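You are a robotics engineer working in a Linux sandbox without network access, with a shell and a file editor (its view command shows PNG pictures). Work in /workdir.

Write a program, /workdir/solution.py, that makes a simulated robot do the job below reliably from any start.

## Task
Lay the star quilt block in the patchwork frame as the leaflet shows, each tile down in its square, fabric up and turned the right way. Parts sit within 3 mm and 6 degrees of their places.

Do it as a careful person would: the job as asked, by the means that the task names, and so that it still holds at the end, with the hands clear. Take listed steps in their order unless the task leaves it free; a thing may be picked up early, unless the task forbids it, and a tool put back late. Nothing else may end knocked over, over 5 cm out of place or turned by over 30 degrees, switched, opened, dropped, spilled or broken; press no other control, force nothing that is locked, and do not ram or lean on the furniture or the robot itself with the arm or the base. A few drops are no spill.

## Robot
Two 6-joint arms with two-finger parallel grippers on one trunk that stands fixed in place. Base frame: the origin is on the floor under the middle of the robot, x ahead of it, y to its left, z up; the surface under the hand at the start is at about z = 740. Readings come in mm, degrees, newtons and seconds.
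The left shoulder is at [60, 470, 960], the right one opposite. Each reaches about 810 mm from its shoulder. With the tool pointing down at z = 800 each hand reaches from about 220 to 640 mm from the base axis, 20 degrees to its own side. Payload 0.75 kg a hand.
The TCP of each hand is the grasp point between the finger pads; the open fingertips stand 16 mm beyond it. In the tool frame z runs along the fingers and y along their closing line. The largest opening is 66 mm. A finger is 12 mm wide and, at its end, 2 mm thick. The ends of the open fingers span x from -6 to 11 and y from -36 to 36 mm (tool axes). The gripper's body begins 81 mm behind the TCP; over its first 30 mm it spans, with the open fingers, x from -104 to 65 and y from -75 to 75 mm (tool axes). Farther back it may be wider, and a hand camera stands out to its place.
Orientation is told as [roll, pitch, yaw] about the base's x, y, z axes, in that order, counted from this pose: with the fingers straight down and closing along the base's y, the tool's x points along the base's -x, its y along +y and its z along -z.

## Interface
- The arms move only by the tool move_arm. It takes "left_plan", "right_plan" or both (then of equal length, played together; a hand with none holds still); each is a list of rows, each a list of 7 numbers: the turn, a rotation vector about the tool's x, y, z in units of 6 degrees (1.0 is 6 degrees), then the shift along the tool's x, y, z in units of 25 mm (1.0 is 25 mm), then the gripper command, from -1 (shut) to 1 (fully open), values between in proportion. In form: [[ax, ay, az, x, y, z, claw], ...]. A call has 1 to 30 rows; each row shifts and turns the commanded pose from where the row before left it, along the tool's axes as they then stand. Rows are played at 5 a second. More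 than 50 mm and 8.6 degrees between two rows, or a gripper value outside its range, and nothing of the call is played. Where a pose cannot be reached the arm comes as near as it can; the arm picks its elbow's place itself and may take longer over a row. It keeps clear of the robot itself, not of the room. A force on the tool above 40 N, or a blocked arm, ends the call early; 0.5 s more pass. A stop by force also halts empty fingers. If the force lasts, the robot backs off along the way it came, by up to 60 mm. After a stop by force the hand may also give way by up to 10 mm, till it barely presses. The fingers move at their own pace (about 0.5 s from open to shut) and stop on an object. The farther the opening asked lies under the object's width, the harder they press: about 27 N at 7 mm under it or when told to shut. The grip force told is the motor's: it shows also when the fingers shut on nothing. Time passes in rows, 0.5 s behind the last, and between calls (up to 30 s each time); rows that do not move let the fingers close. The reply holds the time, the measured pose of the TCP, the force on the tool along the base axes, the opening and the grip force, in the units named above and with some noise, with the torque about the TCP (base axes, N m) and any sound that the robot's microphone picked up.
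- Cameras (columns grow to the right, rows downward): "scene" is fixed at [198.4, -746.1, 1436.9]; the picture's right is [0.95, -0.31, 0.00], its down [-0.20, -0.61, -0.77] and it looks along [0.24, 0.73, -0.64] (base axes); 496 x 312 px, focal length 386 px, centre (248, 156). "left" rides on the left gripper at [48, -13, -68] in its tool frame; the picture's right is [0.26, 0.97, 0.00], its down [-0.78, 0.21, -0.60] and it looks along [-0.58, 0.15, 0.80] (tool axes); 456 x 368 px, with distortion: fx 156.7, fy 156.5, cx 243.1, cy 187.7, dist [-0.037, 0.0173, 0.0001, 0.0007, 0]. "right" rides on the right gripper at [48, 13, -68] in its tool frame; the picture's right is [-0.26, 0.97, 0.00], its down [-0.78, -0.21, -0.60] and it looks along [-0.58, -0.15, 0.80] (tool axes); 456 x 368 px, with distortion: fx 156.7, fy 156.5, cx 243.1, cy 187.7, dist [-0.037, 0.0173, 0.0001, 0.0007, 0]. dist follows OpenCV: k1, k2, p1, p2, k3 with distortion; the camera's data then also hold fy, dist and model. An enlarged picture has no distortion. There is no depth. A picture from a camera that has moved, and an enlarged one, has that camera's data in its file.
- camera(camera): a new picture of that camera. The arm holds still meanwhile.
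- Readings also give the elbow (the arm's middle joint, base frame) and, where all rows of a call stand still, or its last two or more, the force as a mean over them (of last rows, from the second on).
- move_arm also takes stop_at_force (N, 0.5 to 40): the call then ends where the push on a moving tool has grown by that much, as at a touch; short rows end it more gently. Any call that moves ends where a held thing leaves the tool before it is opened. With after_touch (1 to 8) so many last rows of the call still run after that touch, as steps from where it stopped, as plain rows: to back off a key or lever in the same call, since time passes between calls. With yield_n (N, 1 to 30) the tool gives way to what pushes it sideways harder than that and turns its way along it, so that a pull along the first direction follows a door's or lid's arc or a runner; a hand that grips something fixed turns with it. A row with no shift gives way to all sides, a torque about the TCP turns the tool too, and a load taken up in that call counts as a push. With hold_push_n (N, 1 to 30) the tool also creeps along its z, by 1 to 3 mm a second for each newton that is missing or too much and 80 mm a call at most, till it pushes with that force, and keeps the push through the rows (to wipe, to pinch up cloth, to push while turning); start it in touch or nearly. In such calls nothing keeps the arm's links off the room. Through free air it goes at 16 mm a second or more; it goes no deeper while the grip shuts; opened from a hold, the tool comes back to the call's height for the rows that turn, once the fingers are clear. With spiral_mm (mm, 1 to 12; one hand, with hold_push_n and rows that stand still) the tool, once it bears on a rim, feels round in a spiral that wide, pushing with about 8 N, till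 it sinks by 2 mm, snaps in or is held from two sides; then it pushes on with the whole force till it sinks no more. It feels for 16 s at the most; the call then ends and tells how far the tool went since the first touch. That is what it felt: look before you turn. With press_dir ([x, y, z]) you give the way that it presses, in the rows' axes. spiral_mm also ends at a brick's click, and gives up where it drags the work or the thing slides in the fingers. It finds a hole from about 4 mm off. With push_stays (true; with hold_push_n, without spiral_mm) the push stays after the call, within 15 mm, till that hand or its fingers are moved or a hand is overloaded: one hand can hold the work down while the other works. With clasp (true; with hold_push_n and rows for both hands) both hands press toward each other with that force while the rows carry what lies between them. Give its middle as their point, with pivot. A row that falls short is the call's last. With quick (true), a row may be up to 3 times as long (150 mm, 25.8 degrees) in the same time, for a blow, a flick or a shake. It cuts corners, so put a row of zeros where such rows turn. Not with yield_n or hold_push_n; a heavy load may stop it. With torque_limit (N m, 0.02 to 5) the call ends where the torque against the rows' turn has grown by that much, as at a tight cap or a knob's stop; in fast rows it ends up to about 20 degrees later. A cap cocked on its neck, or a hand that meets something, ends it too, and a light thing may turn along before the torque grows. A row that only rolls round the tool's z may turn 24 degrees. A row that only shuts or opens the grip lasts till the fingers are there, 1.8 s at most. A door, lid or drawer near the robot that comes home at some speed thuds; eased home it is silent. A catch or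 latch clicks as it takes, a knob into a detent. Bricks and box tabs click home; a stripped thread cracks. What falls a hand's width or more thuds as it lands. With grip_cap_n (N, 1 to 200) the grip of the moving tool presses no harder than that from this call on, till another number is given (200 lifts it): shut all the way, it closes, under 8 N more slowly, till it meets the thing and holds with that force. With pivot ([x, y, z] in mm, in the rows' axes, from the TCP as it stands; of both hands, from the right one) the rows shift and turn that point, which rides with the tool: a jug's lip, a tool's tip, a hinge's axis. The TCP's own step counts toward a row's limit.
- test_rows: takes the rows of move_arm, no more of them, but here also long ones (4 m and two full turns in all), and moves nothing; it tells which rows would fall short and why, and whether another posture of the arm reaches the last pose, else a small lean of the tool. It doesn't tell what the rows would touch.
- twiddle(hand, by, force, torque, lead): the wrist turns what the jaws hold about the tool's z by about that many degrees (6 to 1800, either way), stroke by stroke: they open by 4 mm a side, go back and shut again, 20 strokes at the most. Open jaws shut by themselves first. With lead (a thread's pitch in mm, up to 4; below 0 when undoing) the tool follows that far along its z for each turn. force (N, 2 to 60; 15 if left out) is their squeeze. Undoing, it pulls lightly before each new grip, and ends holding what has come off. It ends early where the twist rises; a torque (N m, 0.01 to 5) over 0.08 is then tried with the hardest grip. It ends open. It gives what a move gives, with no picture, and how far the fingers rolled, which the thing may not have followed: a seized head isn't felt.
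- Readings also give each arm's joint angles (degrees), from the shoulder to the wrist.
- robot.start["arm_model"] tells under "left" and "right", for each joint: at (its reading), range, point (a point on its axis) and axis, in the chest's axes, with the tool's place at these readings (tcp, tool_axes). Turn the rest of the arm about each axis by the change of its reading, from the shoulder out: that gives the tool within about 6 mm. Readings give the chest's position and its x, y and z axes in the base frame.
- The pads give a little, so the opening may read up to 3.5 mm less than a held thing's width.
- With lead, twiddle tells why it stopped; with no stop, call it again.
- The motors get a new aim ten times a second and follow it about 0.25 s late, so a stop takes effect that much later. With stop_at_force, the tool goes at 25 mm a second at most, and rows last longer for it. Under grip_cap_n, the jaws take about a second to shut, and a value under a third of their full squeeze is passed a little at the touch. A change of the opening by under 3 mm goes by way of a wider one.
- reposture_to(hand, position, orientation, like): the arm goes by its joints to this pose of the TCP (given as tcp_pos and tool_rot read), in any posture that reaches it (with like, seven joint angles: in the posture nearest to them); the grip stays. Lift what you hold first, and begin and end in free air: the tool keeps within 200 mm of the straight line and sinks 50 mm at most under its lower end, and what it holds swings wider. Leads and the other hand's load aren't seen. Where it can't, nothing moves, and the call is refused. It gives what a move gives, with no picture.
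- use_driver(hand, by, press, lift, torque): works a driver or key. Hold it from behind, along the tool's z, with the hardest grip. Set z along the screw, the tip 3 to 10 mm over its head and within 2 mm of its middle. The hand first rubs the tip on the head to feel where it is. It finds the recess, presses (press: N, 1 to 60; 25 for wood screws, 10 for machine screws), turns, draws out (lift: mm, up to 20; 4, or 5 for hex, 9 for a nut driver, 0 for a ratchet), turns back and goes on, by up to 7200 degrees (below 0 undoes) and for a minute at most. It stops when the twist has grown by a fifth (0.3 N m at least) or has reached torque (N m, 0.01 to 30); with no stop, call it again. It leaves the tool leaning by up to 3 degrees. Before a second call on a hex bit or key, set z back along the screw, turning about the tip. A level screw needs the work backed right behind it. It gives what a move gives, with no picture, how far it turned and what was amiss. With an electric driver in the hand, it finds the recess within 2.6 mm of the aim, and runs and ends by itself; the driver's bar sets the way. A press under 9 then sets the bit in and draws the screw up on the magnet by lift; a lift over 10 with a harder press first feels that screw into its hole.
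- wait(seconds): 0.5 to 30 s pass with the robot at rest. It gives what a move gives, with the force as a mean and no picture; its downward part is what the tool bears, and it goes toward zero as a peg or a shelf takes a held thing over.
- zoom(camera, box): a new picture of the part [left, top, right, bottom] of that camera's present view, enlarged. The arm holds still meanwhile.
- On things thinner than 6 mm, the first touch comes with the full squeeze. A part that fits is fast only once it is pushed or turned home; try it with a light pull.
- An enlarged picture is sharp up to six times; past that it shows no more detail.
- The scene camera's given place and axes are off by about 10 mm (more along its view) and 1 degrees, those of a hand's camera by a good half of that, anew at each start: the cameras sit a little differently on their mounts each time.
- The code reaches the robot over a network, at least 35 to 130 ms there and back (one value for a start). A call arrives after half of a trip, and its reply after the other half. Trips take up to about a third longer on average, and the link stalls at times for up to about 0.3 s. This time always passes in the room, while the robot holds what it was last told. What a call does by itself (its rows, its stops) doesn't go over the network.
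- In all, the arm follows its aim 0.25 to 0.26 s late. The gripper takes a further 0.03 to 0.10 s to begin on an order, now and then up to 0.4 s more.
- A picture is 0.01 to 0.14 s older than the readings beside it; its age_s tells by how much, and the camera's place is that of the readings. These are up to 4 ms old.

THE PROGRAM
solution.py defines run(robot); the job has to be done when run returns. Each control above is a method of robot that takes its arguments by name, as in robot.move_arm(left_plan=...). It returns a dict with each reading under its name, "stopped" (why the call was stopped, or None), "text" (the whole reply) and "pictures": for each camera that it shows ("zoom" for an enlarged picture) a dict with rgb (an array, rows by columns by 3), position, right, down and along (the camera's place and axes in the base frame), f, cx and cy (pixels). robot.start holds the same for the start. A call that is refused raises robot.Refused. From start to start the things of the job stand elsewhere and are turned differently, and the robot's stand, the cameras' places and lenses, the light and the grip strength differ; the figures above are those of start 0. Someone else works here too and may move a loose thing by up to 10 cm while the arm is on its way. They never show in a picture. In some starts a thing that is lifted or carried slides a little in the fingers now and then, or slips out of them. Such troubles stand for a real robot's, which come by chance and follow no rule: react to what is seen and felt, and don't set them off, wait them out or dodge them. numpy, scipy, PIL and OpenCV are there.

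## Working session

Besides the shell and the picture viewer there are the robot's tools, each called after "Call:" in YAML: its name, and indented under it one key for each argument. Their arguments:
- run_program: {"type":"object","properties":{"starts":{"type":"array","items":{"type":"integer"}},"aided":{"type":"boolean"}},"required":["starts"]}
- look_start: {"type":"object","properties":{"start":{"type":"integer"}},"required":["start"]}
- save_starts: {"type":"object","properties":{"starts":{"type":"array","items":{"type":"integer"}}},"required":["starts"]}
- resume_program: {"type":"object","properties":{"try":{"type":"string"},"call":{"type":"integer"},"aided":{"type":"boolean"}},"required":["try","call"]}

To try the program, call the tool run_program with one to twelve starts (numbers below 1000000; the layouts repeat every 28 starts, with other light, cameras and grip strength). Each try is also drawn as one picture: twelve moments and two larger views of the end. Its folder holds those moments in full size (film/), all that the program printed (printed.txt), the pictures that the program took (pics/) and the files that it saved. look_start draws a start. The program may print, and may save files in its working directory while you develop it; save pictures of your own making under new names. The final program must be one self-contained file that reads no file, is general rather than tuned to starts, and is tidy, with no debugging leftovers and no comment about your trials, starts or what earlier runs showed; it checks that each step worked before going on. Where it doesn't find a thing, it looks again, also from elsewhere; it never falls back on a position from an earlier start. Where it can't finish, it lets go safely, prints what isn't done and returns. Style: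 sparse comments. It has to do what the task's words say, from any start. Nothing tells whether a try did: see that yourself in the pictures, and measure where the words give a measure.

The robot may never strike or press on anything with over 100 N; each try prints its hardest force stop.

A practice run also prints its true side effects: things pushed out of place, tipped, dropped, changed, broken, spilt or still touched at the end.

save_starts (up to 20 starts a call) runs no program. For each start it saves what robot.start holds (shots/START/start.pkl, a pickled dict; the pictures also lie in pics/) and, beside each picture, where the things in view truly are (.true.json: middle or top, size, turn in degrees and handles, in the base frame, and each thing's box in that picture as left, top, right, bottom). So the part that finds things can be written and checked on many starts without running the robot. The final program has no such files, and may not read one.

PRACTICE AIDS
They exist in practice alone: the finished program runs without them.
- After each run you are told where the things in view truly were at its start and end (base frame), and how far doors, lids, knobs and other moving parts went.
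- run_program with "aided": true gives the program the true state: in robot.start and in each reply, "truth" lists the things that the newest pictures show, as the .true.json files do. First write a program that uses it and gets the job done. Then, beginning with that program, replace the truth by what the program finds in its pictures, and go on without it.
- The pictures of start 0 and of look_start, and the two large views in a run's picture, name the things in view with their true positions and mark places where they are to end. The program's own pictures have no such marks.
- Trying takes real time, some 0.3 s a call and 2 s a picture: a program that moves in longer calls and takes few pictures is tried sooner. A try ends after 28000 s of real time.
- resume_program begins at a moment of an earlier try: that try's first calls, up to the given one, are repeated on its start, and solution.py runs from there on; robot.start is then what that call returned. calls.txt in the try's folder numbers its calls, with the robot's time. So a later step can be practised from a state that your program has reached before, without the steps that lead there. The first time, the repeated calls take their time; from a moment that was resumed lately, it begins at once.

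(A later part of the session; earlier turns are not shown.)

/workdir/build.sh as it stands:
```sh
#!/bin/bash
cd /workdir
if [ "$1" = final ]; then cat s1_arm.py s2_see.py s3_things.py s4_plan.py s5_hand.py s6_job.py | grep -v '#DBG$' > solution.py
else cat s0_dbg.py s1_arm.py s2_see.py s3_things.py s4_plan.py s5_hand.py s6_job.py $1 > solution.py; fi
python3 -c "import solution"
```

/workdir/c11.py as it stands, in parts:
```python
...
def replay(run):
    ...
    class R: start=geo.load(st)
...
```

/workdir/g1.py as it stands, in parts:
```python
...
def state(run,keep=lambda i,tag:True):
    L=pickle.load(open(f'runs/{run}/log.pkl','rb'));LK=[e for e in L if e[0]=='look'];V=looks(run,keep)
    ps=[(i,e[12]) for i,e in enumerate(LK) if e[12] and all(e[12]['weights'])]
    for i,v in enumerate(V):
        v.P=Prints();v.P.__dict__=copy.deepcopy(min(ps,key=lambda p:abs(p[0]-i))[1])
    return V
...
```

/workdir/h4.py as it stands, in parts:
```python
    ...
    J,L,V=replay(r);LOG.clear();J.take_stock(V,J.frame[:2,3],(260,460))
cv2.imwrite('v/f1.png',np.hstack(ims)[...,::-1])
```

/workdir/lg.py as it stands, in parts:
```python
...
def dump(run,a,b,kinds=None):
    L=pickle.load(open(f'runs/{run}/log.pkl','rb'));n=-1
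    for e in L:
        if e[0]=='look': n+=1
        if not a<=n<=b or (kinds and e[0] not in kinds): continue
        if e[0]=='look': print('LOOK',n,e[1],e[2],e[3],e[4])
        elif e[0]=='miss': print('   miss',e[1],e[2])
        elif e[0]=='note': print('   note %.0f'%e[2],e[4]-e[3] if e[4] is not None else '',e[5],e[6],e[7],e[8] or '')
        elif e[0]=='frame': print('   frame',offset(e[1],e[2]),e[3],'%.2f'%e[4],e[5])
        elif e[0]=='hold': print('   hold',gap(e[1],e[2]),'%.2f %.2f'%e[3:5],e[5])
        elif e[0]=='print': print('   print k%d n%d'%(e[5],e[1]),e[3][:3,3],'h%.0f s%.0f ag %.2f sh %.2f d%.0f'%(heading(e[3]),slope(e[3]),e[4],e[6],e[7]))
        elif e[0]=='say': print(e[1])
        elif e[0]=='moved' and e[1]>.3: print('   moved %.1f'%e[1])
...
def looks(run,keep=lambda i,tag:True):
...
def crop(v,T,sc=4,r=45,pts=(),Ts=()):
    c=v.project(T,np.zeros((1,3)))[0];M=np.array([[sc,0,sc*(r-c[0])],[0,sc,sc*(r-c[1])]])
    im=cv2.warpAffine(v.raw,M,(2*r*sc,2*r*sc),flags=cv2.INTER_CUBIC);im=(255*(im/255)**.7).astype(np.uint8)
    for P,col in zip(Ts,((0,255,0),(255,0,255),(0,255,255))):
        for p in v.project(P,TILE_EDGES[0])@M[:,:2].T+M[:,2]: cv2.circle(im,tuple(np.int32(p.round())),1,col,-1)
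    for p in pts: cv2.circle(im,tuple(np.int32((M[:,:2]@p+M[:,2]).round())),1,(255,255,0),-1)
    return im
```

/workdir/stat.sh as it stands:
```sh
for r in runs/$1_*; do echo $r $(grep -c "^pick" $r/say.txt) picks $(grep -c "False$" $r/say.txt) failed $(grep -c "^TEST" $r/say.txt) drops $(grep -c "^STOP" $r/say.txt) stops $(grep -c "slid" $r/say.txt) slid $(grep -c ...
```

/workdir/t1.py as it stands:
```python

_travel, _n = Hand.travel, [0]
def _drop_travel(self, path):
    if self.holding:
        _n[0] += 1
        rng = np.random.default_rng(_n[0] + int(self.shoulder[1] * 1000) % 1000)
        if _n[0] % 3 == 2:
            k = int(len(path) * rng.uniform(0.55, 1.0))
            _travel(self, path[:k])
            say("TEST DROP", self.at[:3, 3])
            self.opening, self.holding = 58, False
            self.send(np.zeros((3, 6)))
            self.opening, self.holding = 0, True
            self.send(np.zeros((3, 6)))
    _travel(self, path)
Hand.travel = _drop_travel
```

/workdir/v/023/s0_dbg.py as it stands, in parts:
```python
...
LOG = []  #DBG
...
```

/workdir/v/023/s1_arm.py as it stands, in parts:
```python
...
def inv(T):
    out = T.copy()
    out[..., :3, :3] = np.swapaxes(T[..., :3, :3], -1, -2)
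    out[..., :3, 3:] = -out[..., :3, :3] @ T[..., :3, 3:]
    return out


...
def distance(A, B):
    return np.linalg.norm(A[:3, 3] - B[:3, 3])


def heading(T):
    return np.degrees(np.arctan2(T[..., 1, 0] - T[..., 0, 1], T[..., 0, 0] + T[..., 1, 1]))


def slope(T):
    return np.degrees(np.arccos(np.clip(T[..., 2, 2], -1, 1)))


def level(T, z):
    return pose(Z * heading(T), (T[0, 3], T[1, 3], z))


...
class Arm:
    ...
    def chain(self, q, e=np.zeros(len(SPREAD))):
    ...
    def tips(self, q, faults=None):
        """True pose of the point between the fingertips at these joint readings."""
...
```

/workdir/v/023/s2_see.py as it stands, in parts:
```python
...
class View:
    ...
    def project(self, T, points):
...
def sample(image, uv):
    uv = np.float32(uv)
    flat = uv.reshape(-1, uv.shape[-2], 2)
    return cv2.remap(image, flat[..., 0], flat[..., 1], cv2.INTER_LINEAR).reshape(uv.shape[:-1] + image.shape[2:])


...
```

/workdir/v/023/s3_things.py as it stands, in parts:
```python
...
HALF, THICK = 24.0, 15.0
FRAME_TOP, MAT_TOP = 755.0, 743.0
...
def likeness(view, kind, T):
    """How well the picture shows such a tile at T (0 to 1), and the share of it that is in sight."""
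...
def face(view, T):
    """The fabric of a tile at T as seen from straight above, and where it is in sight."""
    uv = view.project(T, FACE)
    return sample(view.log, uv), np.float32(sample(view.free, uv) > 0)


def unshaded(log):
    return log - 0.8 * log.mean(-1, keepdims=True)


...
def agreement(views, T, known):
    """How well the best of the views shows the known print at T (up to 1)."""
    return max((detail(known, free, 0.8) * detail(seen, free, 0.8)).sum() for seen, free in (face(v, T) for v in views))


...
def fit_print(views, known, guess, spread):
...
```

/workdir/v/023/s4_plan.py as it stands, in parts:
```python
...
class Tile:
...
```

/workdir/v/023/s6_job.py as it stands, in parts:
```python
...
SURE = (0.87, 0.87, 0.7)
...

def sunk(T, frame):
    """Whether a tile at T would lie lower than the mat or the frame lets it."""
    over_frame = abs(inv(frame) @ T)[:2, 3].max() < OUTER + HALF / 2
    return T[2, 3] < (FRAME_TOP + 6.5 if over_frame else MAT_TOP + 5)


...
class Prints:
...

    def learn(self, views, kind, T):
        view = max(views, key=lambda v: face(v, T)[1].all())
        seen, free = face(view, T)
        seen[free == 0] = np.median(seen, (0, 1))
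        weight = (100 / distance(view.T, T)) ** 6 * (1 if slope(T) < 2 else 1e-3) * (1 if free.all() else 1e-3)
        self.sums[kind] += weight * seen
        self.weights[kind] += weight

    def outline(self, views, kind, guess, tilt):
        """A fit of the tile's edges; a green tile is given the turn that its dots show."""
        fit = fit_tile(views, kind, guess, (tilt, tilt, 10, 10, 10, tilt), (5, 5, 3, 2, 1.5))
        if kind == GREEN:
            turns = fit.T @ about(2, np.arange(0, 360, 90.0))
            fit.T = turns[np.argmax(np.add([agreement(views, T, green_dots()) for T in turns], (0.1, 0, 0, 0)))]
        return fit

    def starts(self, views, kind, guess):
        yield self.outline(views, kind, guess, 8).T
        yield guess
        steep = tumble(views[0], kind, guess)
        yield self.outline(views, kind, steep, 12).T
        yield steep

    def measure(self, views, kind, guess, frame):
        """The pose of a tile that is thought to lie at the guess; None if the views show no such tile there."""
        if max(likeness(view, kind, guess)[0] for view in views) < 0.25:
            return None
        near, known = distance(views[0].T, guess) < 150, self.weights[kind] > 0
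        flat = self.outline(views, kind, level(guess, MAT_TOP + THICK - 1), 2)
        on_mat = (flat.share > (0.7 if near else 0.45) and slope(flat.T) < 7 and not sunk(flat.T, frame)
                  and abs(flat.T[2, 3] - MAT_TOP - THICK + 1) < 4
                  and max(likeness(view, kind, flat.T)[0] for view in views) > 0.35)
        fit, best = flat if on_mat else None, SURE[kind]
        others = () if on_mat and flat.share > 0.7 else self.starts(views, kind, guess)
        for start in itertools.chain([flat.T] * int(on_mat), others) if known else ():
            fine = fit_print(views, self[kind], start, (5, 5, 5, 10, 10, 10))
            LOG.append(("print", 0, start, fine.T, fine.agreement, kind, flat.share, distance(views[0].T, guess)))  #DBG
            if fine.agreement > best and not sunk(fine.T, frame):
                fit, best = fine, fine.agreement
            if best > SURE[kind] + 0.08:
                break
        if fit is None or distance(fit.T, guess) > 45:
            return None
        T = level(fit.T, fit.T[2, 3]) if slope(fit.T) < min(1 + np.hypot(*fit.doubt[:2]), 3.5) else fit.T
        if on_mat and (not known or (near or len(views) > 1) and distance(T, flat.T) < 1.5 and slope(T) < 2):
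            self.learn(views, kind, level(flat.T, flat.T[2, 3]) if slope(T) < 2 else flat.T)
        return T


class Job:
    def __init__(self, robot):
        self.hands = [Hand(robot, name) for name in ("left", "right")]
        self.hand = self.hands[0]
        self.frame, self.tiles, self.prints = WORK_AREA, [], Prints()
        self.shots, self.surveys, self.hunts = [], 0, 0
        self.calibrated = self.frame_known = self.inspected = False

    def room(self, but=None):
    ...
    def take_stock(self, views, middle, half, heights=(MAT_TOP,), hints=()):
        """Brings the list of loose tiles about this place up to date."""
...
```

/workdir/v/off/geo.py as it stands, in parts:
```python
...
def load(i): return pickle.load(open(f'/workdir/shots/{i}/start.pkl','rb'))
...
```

View /workdir/runs/023_start122/film.png

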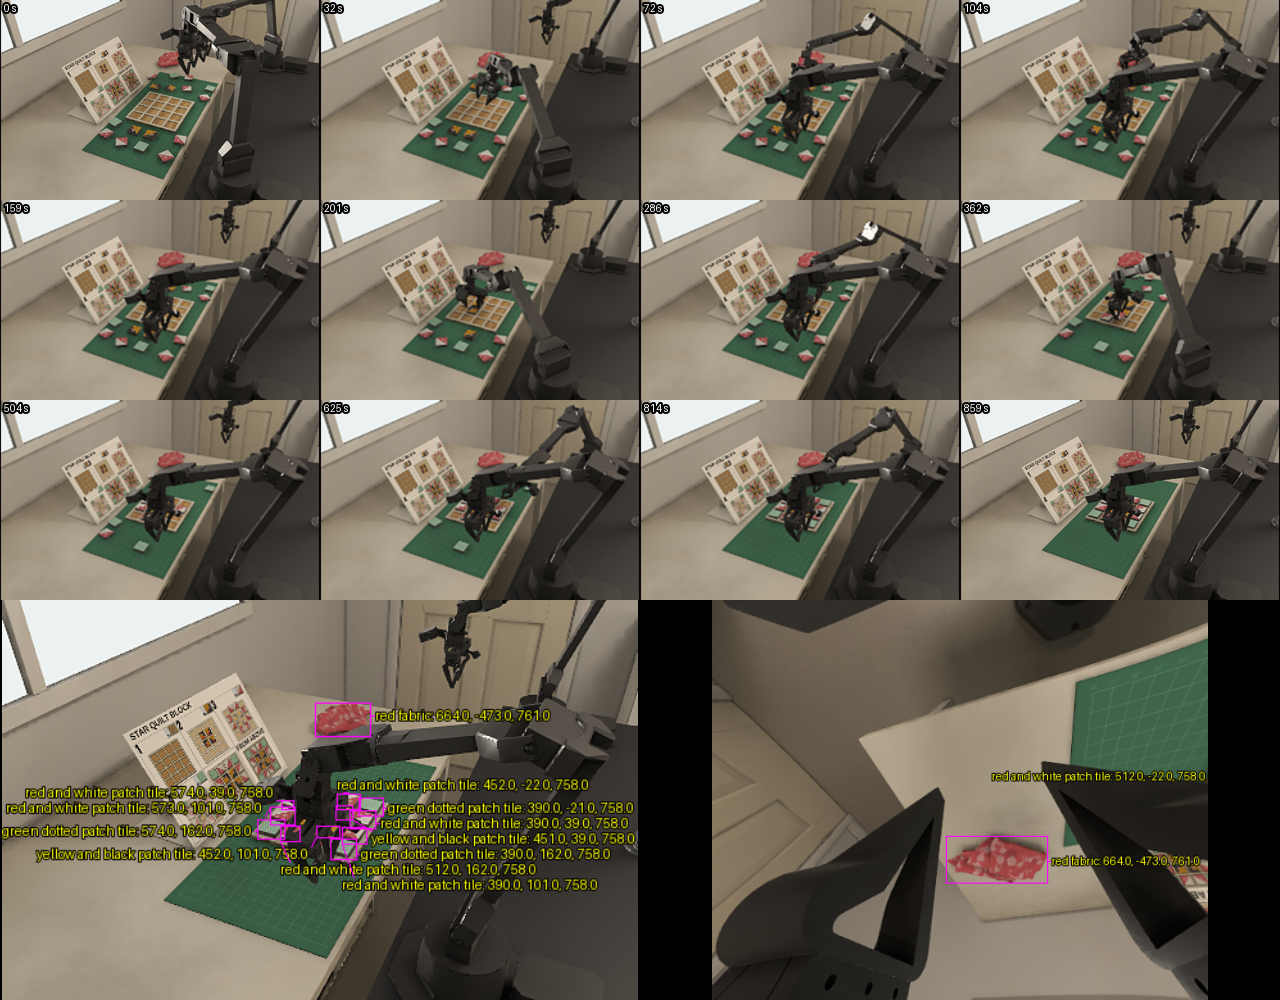

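```bash
cd /workdir && cat > fin.py <<'E'
# plan view of the finished block from the last pictures of each run
from lg import *
import glob
ims=[]
for r in sorted(glob.glob('runs/%s_*'%sys.argv[1])):
    n=sum(e[0]=='look' for e in pickle.load(open(r+'/log.pkl','rb')))
    V=[v for v in looks(r[5:],lambda i,t:i>=n-6) if not hasattr(v,'skip')]
    t=np.arange(135,-135,-1.1);P=np.stack(np.meshgrid(t,t,[10.5],indexing='ij'),-1)[:,:,0];S=0;W=1e-30
    for v in V:
        uv=v.project(v.frame,P);ray=(inv(v.frame)@v.T)[:3,3]-P
        w=((ray[...,2]/np.linalg.norm(ray,axis=-1)**3*4e4)**6*(sample(v.free,uv)>0))[...,None];S=S+w*sample(v.tint,uv);W=W+w
    im=np.clip(S/W*215,0,255).astype(np.uint8);cv2.putText(im,r.split('start')[1],(100,128),0,.6,(0,0,255),2);ims.append(im)
ims+=[ims[0]*0]*(-len(ims)%6)
cv2.imwrite('v/f1.png',np.vstack([np.hstack(ims[i:i+6]) for i in range(0,len(ims),6)])[...,::-1])
E
OMP_NUM_THREADS=1 timeout 300 python3 fin.py 023; grep -B7 -A1 "put back" runs/023_start125/say.txt runs/023_start134/say.txt -h | cut -c1-120; grep -B4 -A3 "frame not" runs/023_start132/say.txt | cut -c1-120
```

```text
  lay 1 tip 0 [ 0.2  0.7  0.  -0.5  0.6  0.3]
  seat 15 [-0.5  1.1  0.2  0.1  0.4  0.6] up 1.2 0.75 2 turn 0.0
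pick left 2 [586.4 162.2] 180.0 9.0 0.0 [ 0.   0.2 -0.   1.2 -0.1 -1.9] w 46.9 True
  lay 0 tip 0 [ -1.    0.5  -0.2   1.7  -2.6 -13.9]
  lay 1 tip 0 [-1.3  0.   0.1  0.1 -0.7  0.8]
  seat 12 [-1.1 -0.5  0.2 -0.5  0.5  0.5] up 1.2 0.72 2 turn 0.0
pick right 2 [ 518.9 -306.5] 0.0 9.0 0.0 [ 0.2 -0.2  0.1 -0.4 -1.1  0.5] w 46.9 True
put back
pick right 2 [ 524.1 -305.9] 90.0 18.0 0.0 [ 0.   0.2  0.2  0.9 -0.9  1.7] w 46.8 True
  lay 0 tip 0 [ -0.6   1.3  -0.2  -1.7   0.2 -17.5]
  lay 1 tip 0 [ 1.7  0.5 -0.2 -0.6  0.2 -1.6]
  seat 3 [-0.4  1.3  0.5 -0.4  0.6  0.4] up 1.1 0.72 2 turn 0.0
pick left 2 [400.2 329.7] 180.0 36.0 0.0 [-0.5  0.1 -0.   0.5  1.7 -0.9] w 46.8 True
put back
pick left 2 [400.4 327.9] 180.0 27.0 10.0 [ 0.2  0.1  0.3  0.6 -1.1 -0.2] w 47.1 True
put back
pick left 2 [398.8 328.2] 0.0 0.0 0.0 [-0.  -0.1  0.2 -0.7  0.2 -1.6] w 46.7 True
--
pick right 1 [ 450.4 -218.8] 270.0 0.0 0.0 [0. 0. 0. 0. 0. 0.] w 57.8 False
pick right 1 [ 361.1 -242.4] 180.0 0.0 0.0 [-0.2  0.1 -0.  -0.2  0.4 -1.6] w 46.7 True
  lay 0 tip 0 [  0.1  -0.3  -0.2   0.4   0.5 -18.5]
  lay 1 tip 0 [ 0.2  0.1 -0.6 -0.2 -1.  -0.1]
  lay 2 tip 0 [ 0.  -0.2  0.4  1.   1.6  1.1]
frame not seen 18 0.5
frame not seen 19 0.5
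put back
pick right 1 [ 362.  -242.1] 0.0 0.0 0.0 [ 0.3 -0.   0.1  0.4 -1.5 -0.5] w 46.8 True
  seat 3 [ 0.1 -0.3  0.4 -0.3 -0.6 -0.3] up -0.1 0.97 2 turn 0.0
pick right 2 [ 314.5 -308.6] 180.0 9.0 0.0 [-0.  -0.  -0.1 -0.4 -0.  -0.3] w 47.0 True
  lay 0 tip 0 [ -0.3   0.9  -0.7  -0.1  -1.3 -21.1]
  lay 1 tip 0 [-0.2  0.1  0.   0.1  0.3  0.3]
frame not seen 14 0.9
frame not seen 10 0.6
  seat 15 [-0.  -0.5 -0.   0.5  0.5 -0.5] up -0.3 0.95 2 turn 0.0
pick left 2 [408.8 267.2] 0.0 0.0 0.0 [ 0.1  0.2  0.2  0.3 -0.5 -0.5] w 46.8 True
  lay 0 tip 0 [ -0.3  -0.2   0.2  -0.8  -0.1 -12.3]
```

View /workdir/v/f1.png

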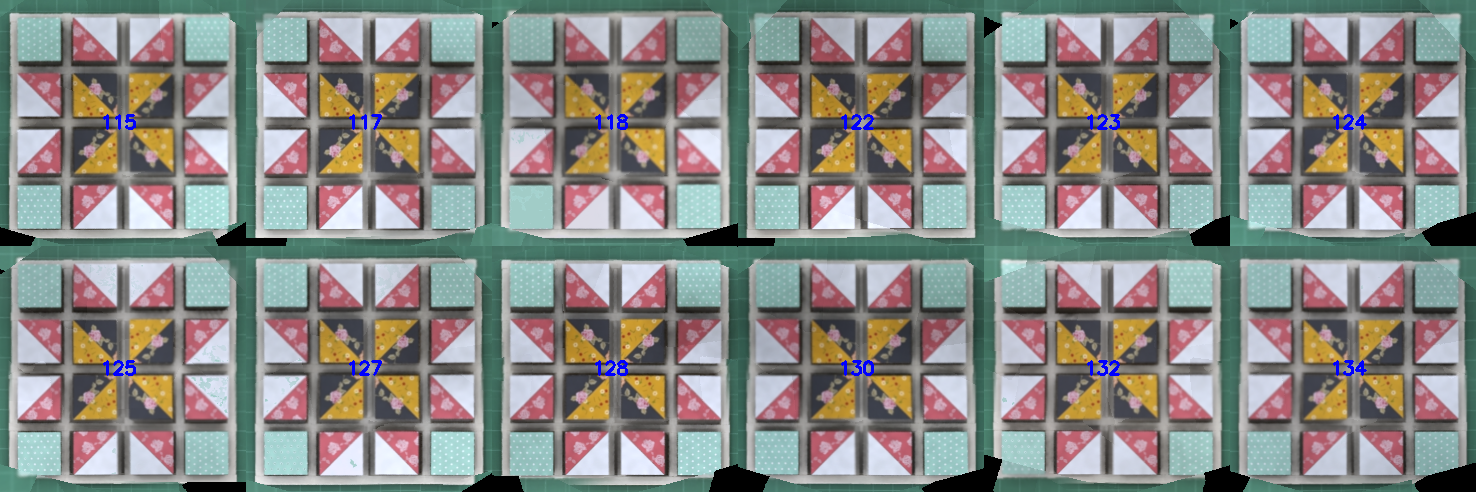

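```bash
cd /workdir && cat > h1.py <<'E'
from g1 import *
run=sys.argv[1];L=pickle.load(open(f'runs/{run}/log.pkl','rb'));n=-1;ims=[];last=None
for e in L:
    if e[0]=='look':
        n+=1
        if e[12] and e[12]['weights'][2]!=last:
            last=e[12]['weights'][2];P=e[12]['sums'][2]/last;print(n,e[1],'%.3f'%last);P=P-P.mean((0,1));ims.append(cv2.resize(np.clip(128+P*700,0,255).astype(np.uint8),(200,200)))
    if e[0]=='print' and e[5]==2: print('    ',n,e[3][:3,3].round(),'h%.0f s%.0f ag %.2f sh %.2f d%.0f'%(heading(e[3]),slope(e[3]),e[4],e[6],e[7]))
del L
V=looks(run,lambda i,t:t in('pick','lay'));row=[]
for i,v in enumerate(V):
    if not hasattr(v,'skip') and v.tag=='pick':
        for e in v.after:
            if e[0]=='print' and e[5]==2 and e[7]<150:
                P=face(v,e[3])[0];P=P-np.median(P,(0,1));im=cv2.resize(np.clip(128+P*700,0,255).astype(np.uint8),(200,200));cv2.putText(im,str(i),(3,14),0,.5,(0,255,255),1);row.append(im)
    if not hasattr(v,'skip') and v.tag=='lay' and i>60:
        H=[e[4] for e in v.after if e[0]=='hold'];print(i,'hold',len(H),'%.2f'%max(H))
ims=(ims+[ims[0]*0]*7)[:7];row=(row+[ims[0]*0]*7)[:7]
cv2.imwrite('v/f1.png',np.vstack([np.hstack(ims),np.hstack(row)])[...,::-1])
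E
OMP_NUM_THREADS=1 timeout 200 python3 h1.py 023_start125
```

```text
     -1 [587. 162. 758.] h-7 s1 ag 0.86 sh 0.88 d232
     -1 [ 523. -307.  758.] h-87 s3 ag 0.83 sh 0.87 d236
     -1 [406. 321. 766.] h-122 s1 ag 0.64 sh 0.83 d311
     0 [586. 162. 761.] h-6 s2 ag 0.74 sh 1.00 d110
4 frame_view 0.002
     21 [ 364. -302.  763.] h-88 s1 ag 0.72 sh 0.92 d126
     26 [ 366. -306.  762.] h-87 s2 ag 0.71 sh 0.95 d127
     26 [ 519. -306.  763.] h-87 s2 ag 0.82 sh 0.92 d136
     31 [ 526. -310.  763.] h-87 s2 ag 0.65 sh 1.00 d117
37 lay 0.002
     61 [ 364. -307.  761.] h-88 s3 ag 0.77 sh 0.98 d110
     66 [589. 162. 759.] h-6 s4 ag 0.79 sh 0.92 d110
     71 [ 524. -306.  761.] h-87 s2 ag 0.76 sh 0.88 d108
     73 [ 522. -307.  760.] h-87 s2 ag 0.73 sh 0.96 d110
     78 [400. 328. 760.] h-122 s1 ag 0.70 sh 0.92 d115
     80 [399. 328. 760.] h-122 s2 ag 0.71 sh 0.90 d114
     82 [400. 329. 760.] h-121 s2 ag 0.66 sh 0.94 d112
84 lay 0.443
     85 [394. 147. 757.] h90 s0 ag 0.95 sh 0.94 d114
     85 [376.  59. 763.] h-179 s1 ag 0.31 sh 0.69 d142
     85 [374.  57. 762.] h1 s6 ag 0.23 sh 0.69 d142
     85 [387.  58. 765.] h0 s0 ag 0.97 sh 0.69 d142
89 frame_view 0.863
62 hold 30 0.69
63 hold 30 0.70
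67 hold 30 0.70
68 hold 30 0.72
72 hold 30 0.63
74 hold 30 0.67
75 hold 30 0.71
79 hold 30 0.62
81 hold 30 0.62
83 hold 1 0.88
84 hold 1 0.88
86 hold 1 0.92
87 hold 1 0.92
```

View /workdir/v/f1.png

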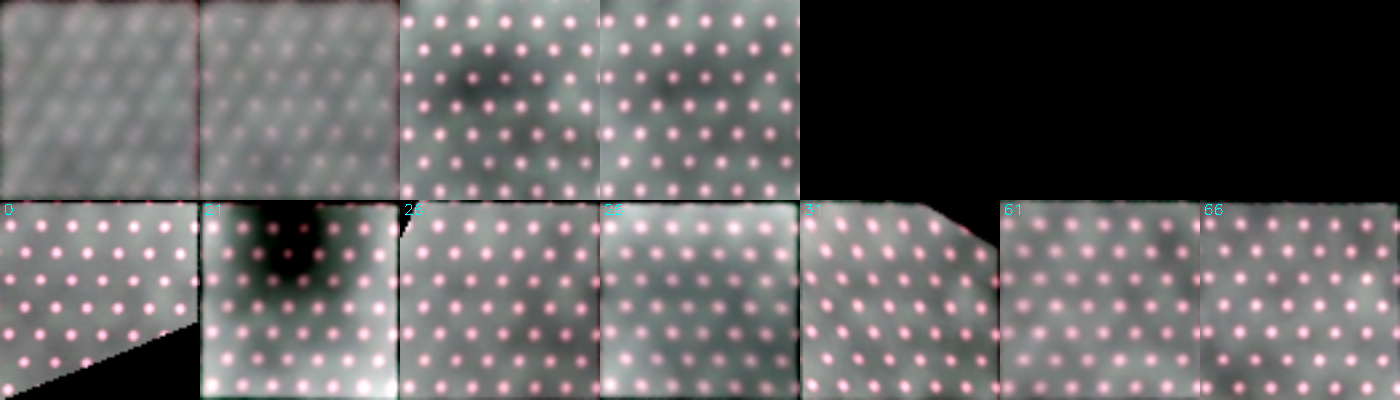

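```bash
cd /workdir && python3 - <<'E'
f='s6_job.py'
s=open(f).read()
a=s.index('    def learn(self');b=s.index('    def outline(')
s=s[:a]+'''    def learn(self, views, kind, T):
        view = max(views, key=lambda v: face(v, T)[1].all())
        seen, free = face(view, T)
        known = self[kind] if self.weights[kind] else 0 * seen
        seen = np.where(free[..., None] > 0, seen, known + np.median((seen - known)[free > 0], 0))
        weight = (100 / distance(view.T, T)) ** 6 * (1 if slope(T) < 2 else 1e-3) * free.mean() ** 12
        self.sums[kind] += weight * seen
        self.weights[kind] += weight

'''+s[b:]
a=s.index('        near, known = distance');b=s.index('class Job:')
s=s[:a]+'''        flat = self.outline(views, kind, level(guess, MAT_TOP + THICK - 1), 2)
        on_mat = (flat.share > (0.7 if distance(views[0].T, guess) < 150 else 0.45) and slope(flat.T) < 7
                  and abs(flat.T[2, 3] - MAT_TOP - THICK + 1) < 4 and not sunk(flat.T, frame)
                  and max(likeness(view, kind, flat.T)[0] for view in views) > 0.35)
        if on_mat and (not self.weights[kind] or flat.share > 0.85 or agreement(views, flat.T, self[kind]) > 0.9):
            self.learn(views, kind, levelled(flat))
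        fit, best = flat if on_mat else None, SURE[kind]
        others = () if on_mat and flat.share > 0.7 or not self.weights[kind] else self.starts(views, kind, guess)
        for start in itertools.chain([flat.T] * int(on_mat), others):
            fine = fit_print(views, self[kind], start, (5, 5, 5, 10, 10, 10))
            LOG.append(("print", 0, start, fine.T, fine.agreement, kind, flat.share, distance(views[0].T, guess)))  #DBG
            if fine.agreement > best and not sunk(fine.T, frame):
                fit, best = fine, fine.agreement
            if best > SURE[kind] + 0.08:
                break
        return None if fit is None or distance(fit.T, guess) > 45 else levelled(fit)


'''+s[b:]
s=s.replace('''def sunk(T, frame):''','''def levelled(fit):
    return level(fit.T, fit.T[2, 3]) if slope(fit.T) < min(1 + np.hypot(*fit.doubt[:2]), 3.5) else fit.T


def sunk(T, frame):''')
open(f,'w').write(s)
E
./build.sh; cat > g9.py <<'E'
# replay survey, pick looks and in-hand looks in order with the present code
from c11 import *
for run in sys.argv[1:]:
    J,L,V=replay(run);LOG.clear();J.take_stock(V,J.frame[:2,3],(260,460));del L,V
    n=np.bincount([x.kind for x in J.tiles]);R=[[],[],[]];H=[[],[],[]];S=[[],[],[]]
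    for i,v in enumerate(looks(run,lambda i,tag:tag in('pick','lay','frame_view'))):
        if hasattr(v,'skip'): continue
        tip=v.arm.tips(v.q);k,T,sq,_=min(v.tiles,key=lambda t:distance(t[1],tip));LOG.clear()
        if v.tag=='pick':
            J.frame=v.frame;J.tiles=[]
            for kk,TT,sq,seat in v.tiles: t=Tile(kk,TT);t.square=sq;J.tiles.append(t)
            J.take_stock([v],T[:2,3],(90,90))
            P=[e for e in LOG if e[0]=='print' and e[5]==k and distance(e[3],T)<8]
            if P: e=max(P,key=lambda e:e[4]);R[k].append((e[4],e[3][2,3],slope(e[3])))
            held=k
        elif v.tag=='lay':
            h=max([e for e in v.after if e[0]=='hold'],key=lambda e:e[4])
            b=copy.copy(v);b.free,b.log=np.ones_like(v.free),unshaded(v.log);f=fit_print([b],unshaded(J.prints[held]),tip@inv(h[2]),(8,8,8,8,8,6))
            H[held].append((f.agreement,h[4],distance(f.T,tip@inv(h[2]))))
    print(run,n,' | '.join('%.2f z%.0f..%.0f s%.0f hold %.2f (%.2f) d%.1f'%(np.min(r,0)[0],np.min(r,0)[1],np.max(r,0)[1],np.max(r,0)[2],*np.min(h,0)[:2],np.max(h,0)[2]) for r,h in zip(R,H)),flush=True)
E
export OMP_NUM_THREADS=1; (timeout 550 python3 g9.py 023_start{125,115,117,118,122,123} > o1.txt 2>&1 &  timeout 550 python3 g9.py 023_start{124,127,128,130,132,134} > o2.txt 2>&1; wait); cat o1.txt o2.txt
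```

```text
023_start125 [4 8 4] 0.97 z757..757 s1 hold 0.94 (0.92) d0.4 | 0.99 z757..758 s2 hold 0.99 (0.99) d0.1 | 0.96 z757..757 s1 hold 0.82 (0.62) d2.6
023_start115 [4 8 4] 0.95 z756..758 s2 hold 0.89 (0.89) d0.1 | 0.99 z757..758 s2 hold 0.98 (0.98) d0.2 | 0.92 z757..757 s1 hold 0.87 (0.87) d0.0
023_start117 [4 8 4] 0.99 z757..757 s1 hold 0.99 (0.99) d0.0 | 0.99 z756..757 s8 hold 0.99 (0.96) d1.3 | 0.95 z756..757 s0 hold 0.87 (0.87) d0.0
023_start118 [4 8 4] 0.97 z757..758 s1 hold 0.92 (0.90) d2.1 | 0.99 z757..758 s2 hold 0.98 (0.96) d0.5 | 0.84 z757..757 s1 hold 0.83 (0.85) d0.4
023_start122 [4 8 4] 0.96 z756..757 s1 hold 0.92 (0.92) d0.1 | 0.99 z755..757 s10 hold 0.98 (0.98) d0.3 | 0.96 z756..757 s1 hold 0.87 (0.87) d0.1
023_start123 [4 8 4] 0.96 z756..757 s1 hold 0.90 (0.90) d0.0 | 0.99 z756..757 s3 hold 0.99 (0.99) d0.1 | 0.96 z756..757 s0 hold 0.86 (0.86) d0.0
023_start124 [4 8 4] 0.96 z757..757 s1 hold 0.90 (0.90) d0.0 | 0.99 z755..757 s7 hold 0.99 (0.99) d0.3 | 0.96 z757..757 s0 hold 0.89 (0.89) d0.0
023_start127 [4 7 4] 0.99 z757..758 s1 hold 0.99 (0.99) d0.0 | 0.99 z756..758 s1 hold 0.99 (0.99) d0.1 | 0.93 z757..758 s0 hold 0.85 (0.85) d0.0
023_start128 [4 8 4] 0.97 z757..757 s1 hold 0.91 (0.91) d0.1 | 0.99 z755..757 s5 hold 0.99 (0.99) d0.2 | 0.90 z756..757 s1 hold 0.87 (0.86) d0.0
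023_start130 [4 8 4] 0.97 z757..758 s2 hold 0.91 (0.91) d0.0 | 0.99 z757..758 s2 hold 0.99 (0.99) d0.2 | 0.91 z757..758 s0 hold 0.87 (0.87) d0.1
023_start132 [4 8 4] 0.96 z757..758 s1 hold 0.90 (0.90) d0.6 | 0.99 z756..758 s1 hold 0.99 (0.99) d0.1 | 0.95 z757..757 s0 hold 0.85 (0.85) d0.1
023_start134 [4 8 4] 0.96 z756..757 s1 hold 0.91 (0.91) d0.0 | 0.99 z756..757 s2 hold 0.99 (0.99) d0.1 | 0.97 z756..757 s0 hold 0.83 (0.83) d0.0
```

```bash
cd /workdir && cat > h5.py <<'E'
from g1 import *
ims=[]
for run in ('023_start122','023_start117','023_start124','023_start128'):
    for i,v in enumerate(looks(run,lambda i,t:t=='pick')):
        if hasattr(v,'skip'): continue
        for e in v.after:
            if e[0]=='print' and e[4]>.87 and slope(e[3])>4 and e[7]<135:
                print(run,i,e[5],e[3][:3,3],'s%.0f start s%.0f ag %.2f sh %.2f d%.0f'%(slope(e[3]),slope(e[2]),e[4],e[6],e[7]),'free %.2f'%face(v,e[3])[1].mean());ims.append(cv2.resize(crop(v,e[3],3,70,Ts=[e[3]]),(300,300)))
ims=ims[:10];ims+=[ims[0]*0]*(-len(ims)%5)
cv2.imwrite('v/f1.png',np.vstack([np.hstack(ims[i:i+5]) for i in range(0,len(ims),5)])[...,::-1])
E
OMP_NUM_THREADS=1 timeout 200 python3 h5.py
```

```text
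023_start122 56 1 [ 670.32 -223.24  755.31] s10 start s11 ag 0.99 sh 0.63 d115 free 1.00
023_start117 45 1 [ 668.52 -208.19  755.78] s8 start s10 ag 0.99 sh 0.63 d116 free 1.00
023_start124 56 1 [682.48 230.86 755.51] s7 start s7 ag 0.99 sh 0.61 d112 free 1.00
023_start128 39 1 [678.81 399.61 755.33] s5 start s8 ag 0.99 sh 0.66 d101 free 1.00
```

View /workdir/v/f1.png

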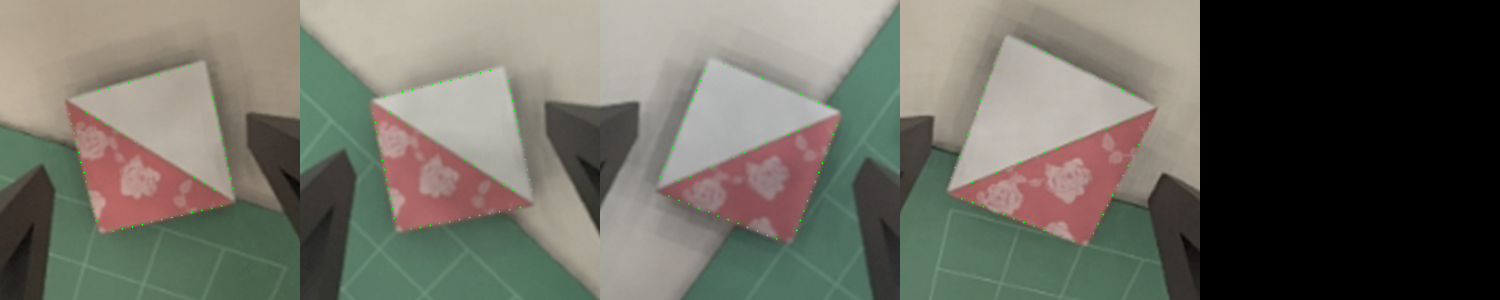

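```bash
cd /workdir && ./build.sh t1.py && mkdir -p v/024 && cp s[0-6]_*.py v/024/
```

```text
(no output)
```

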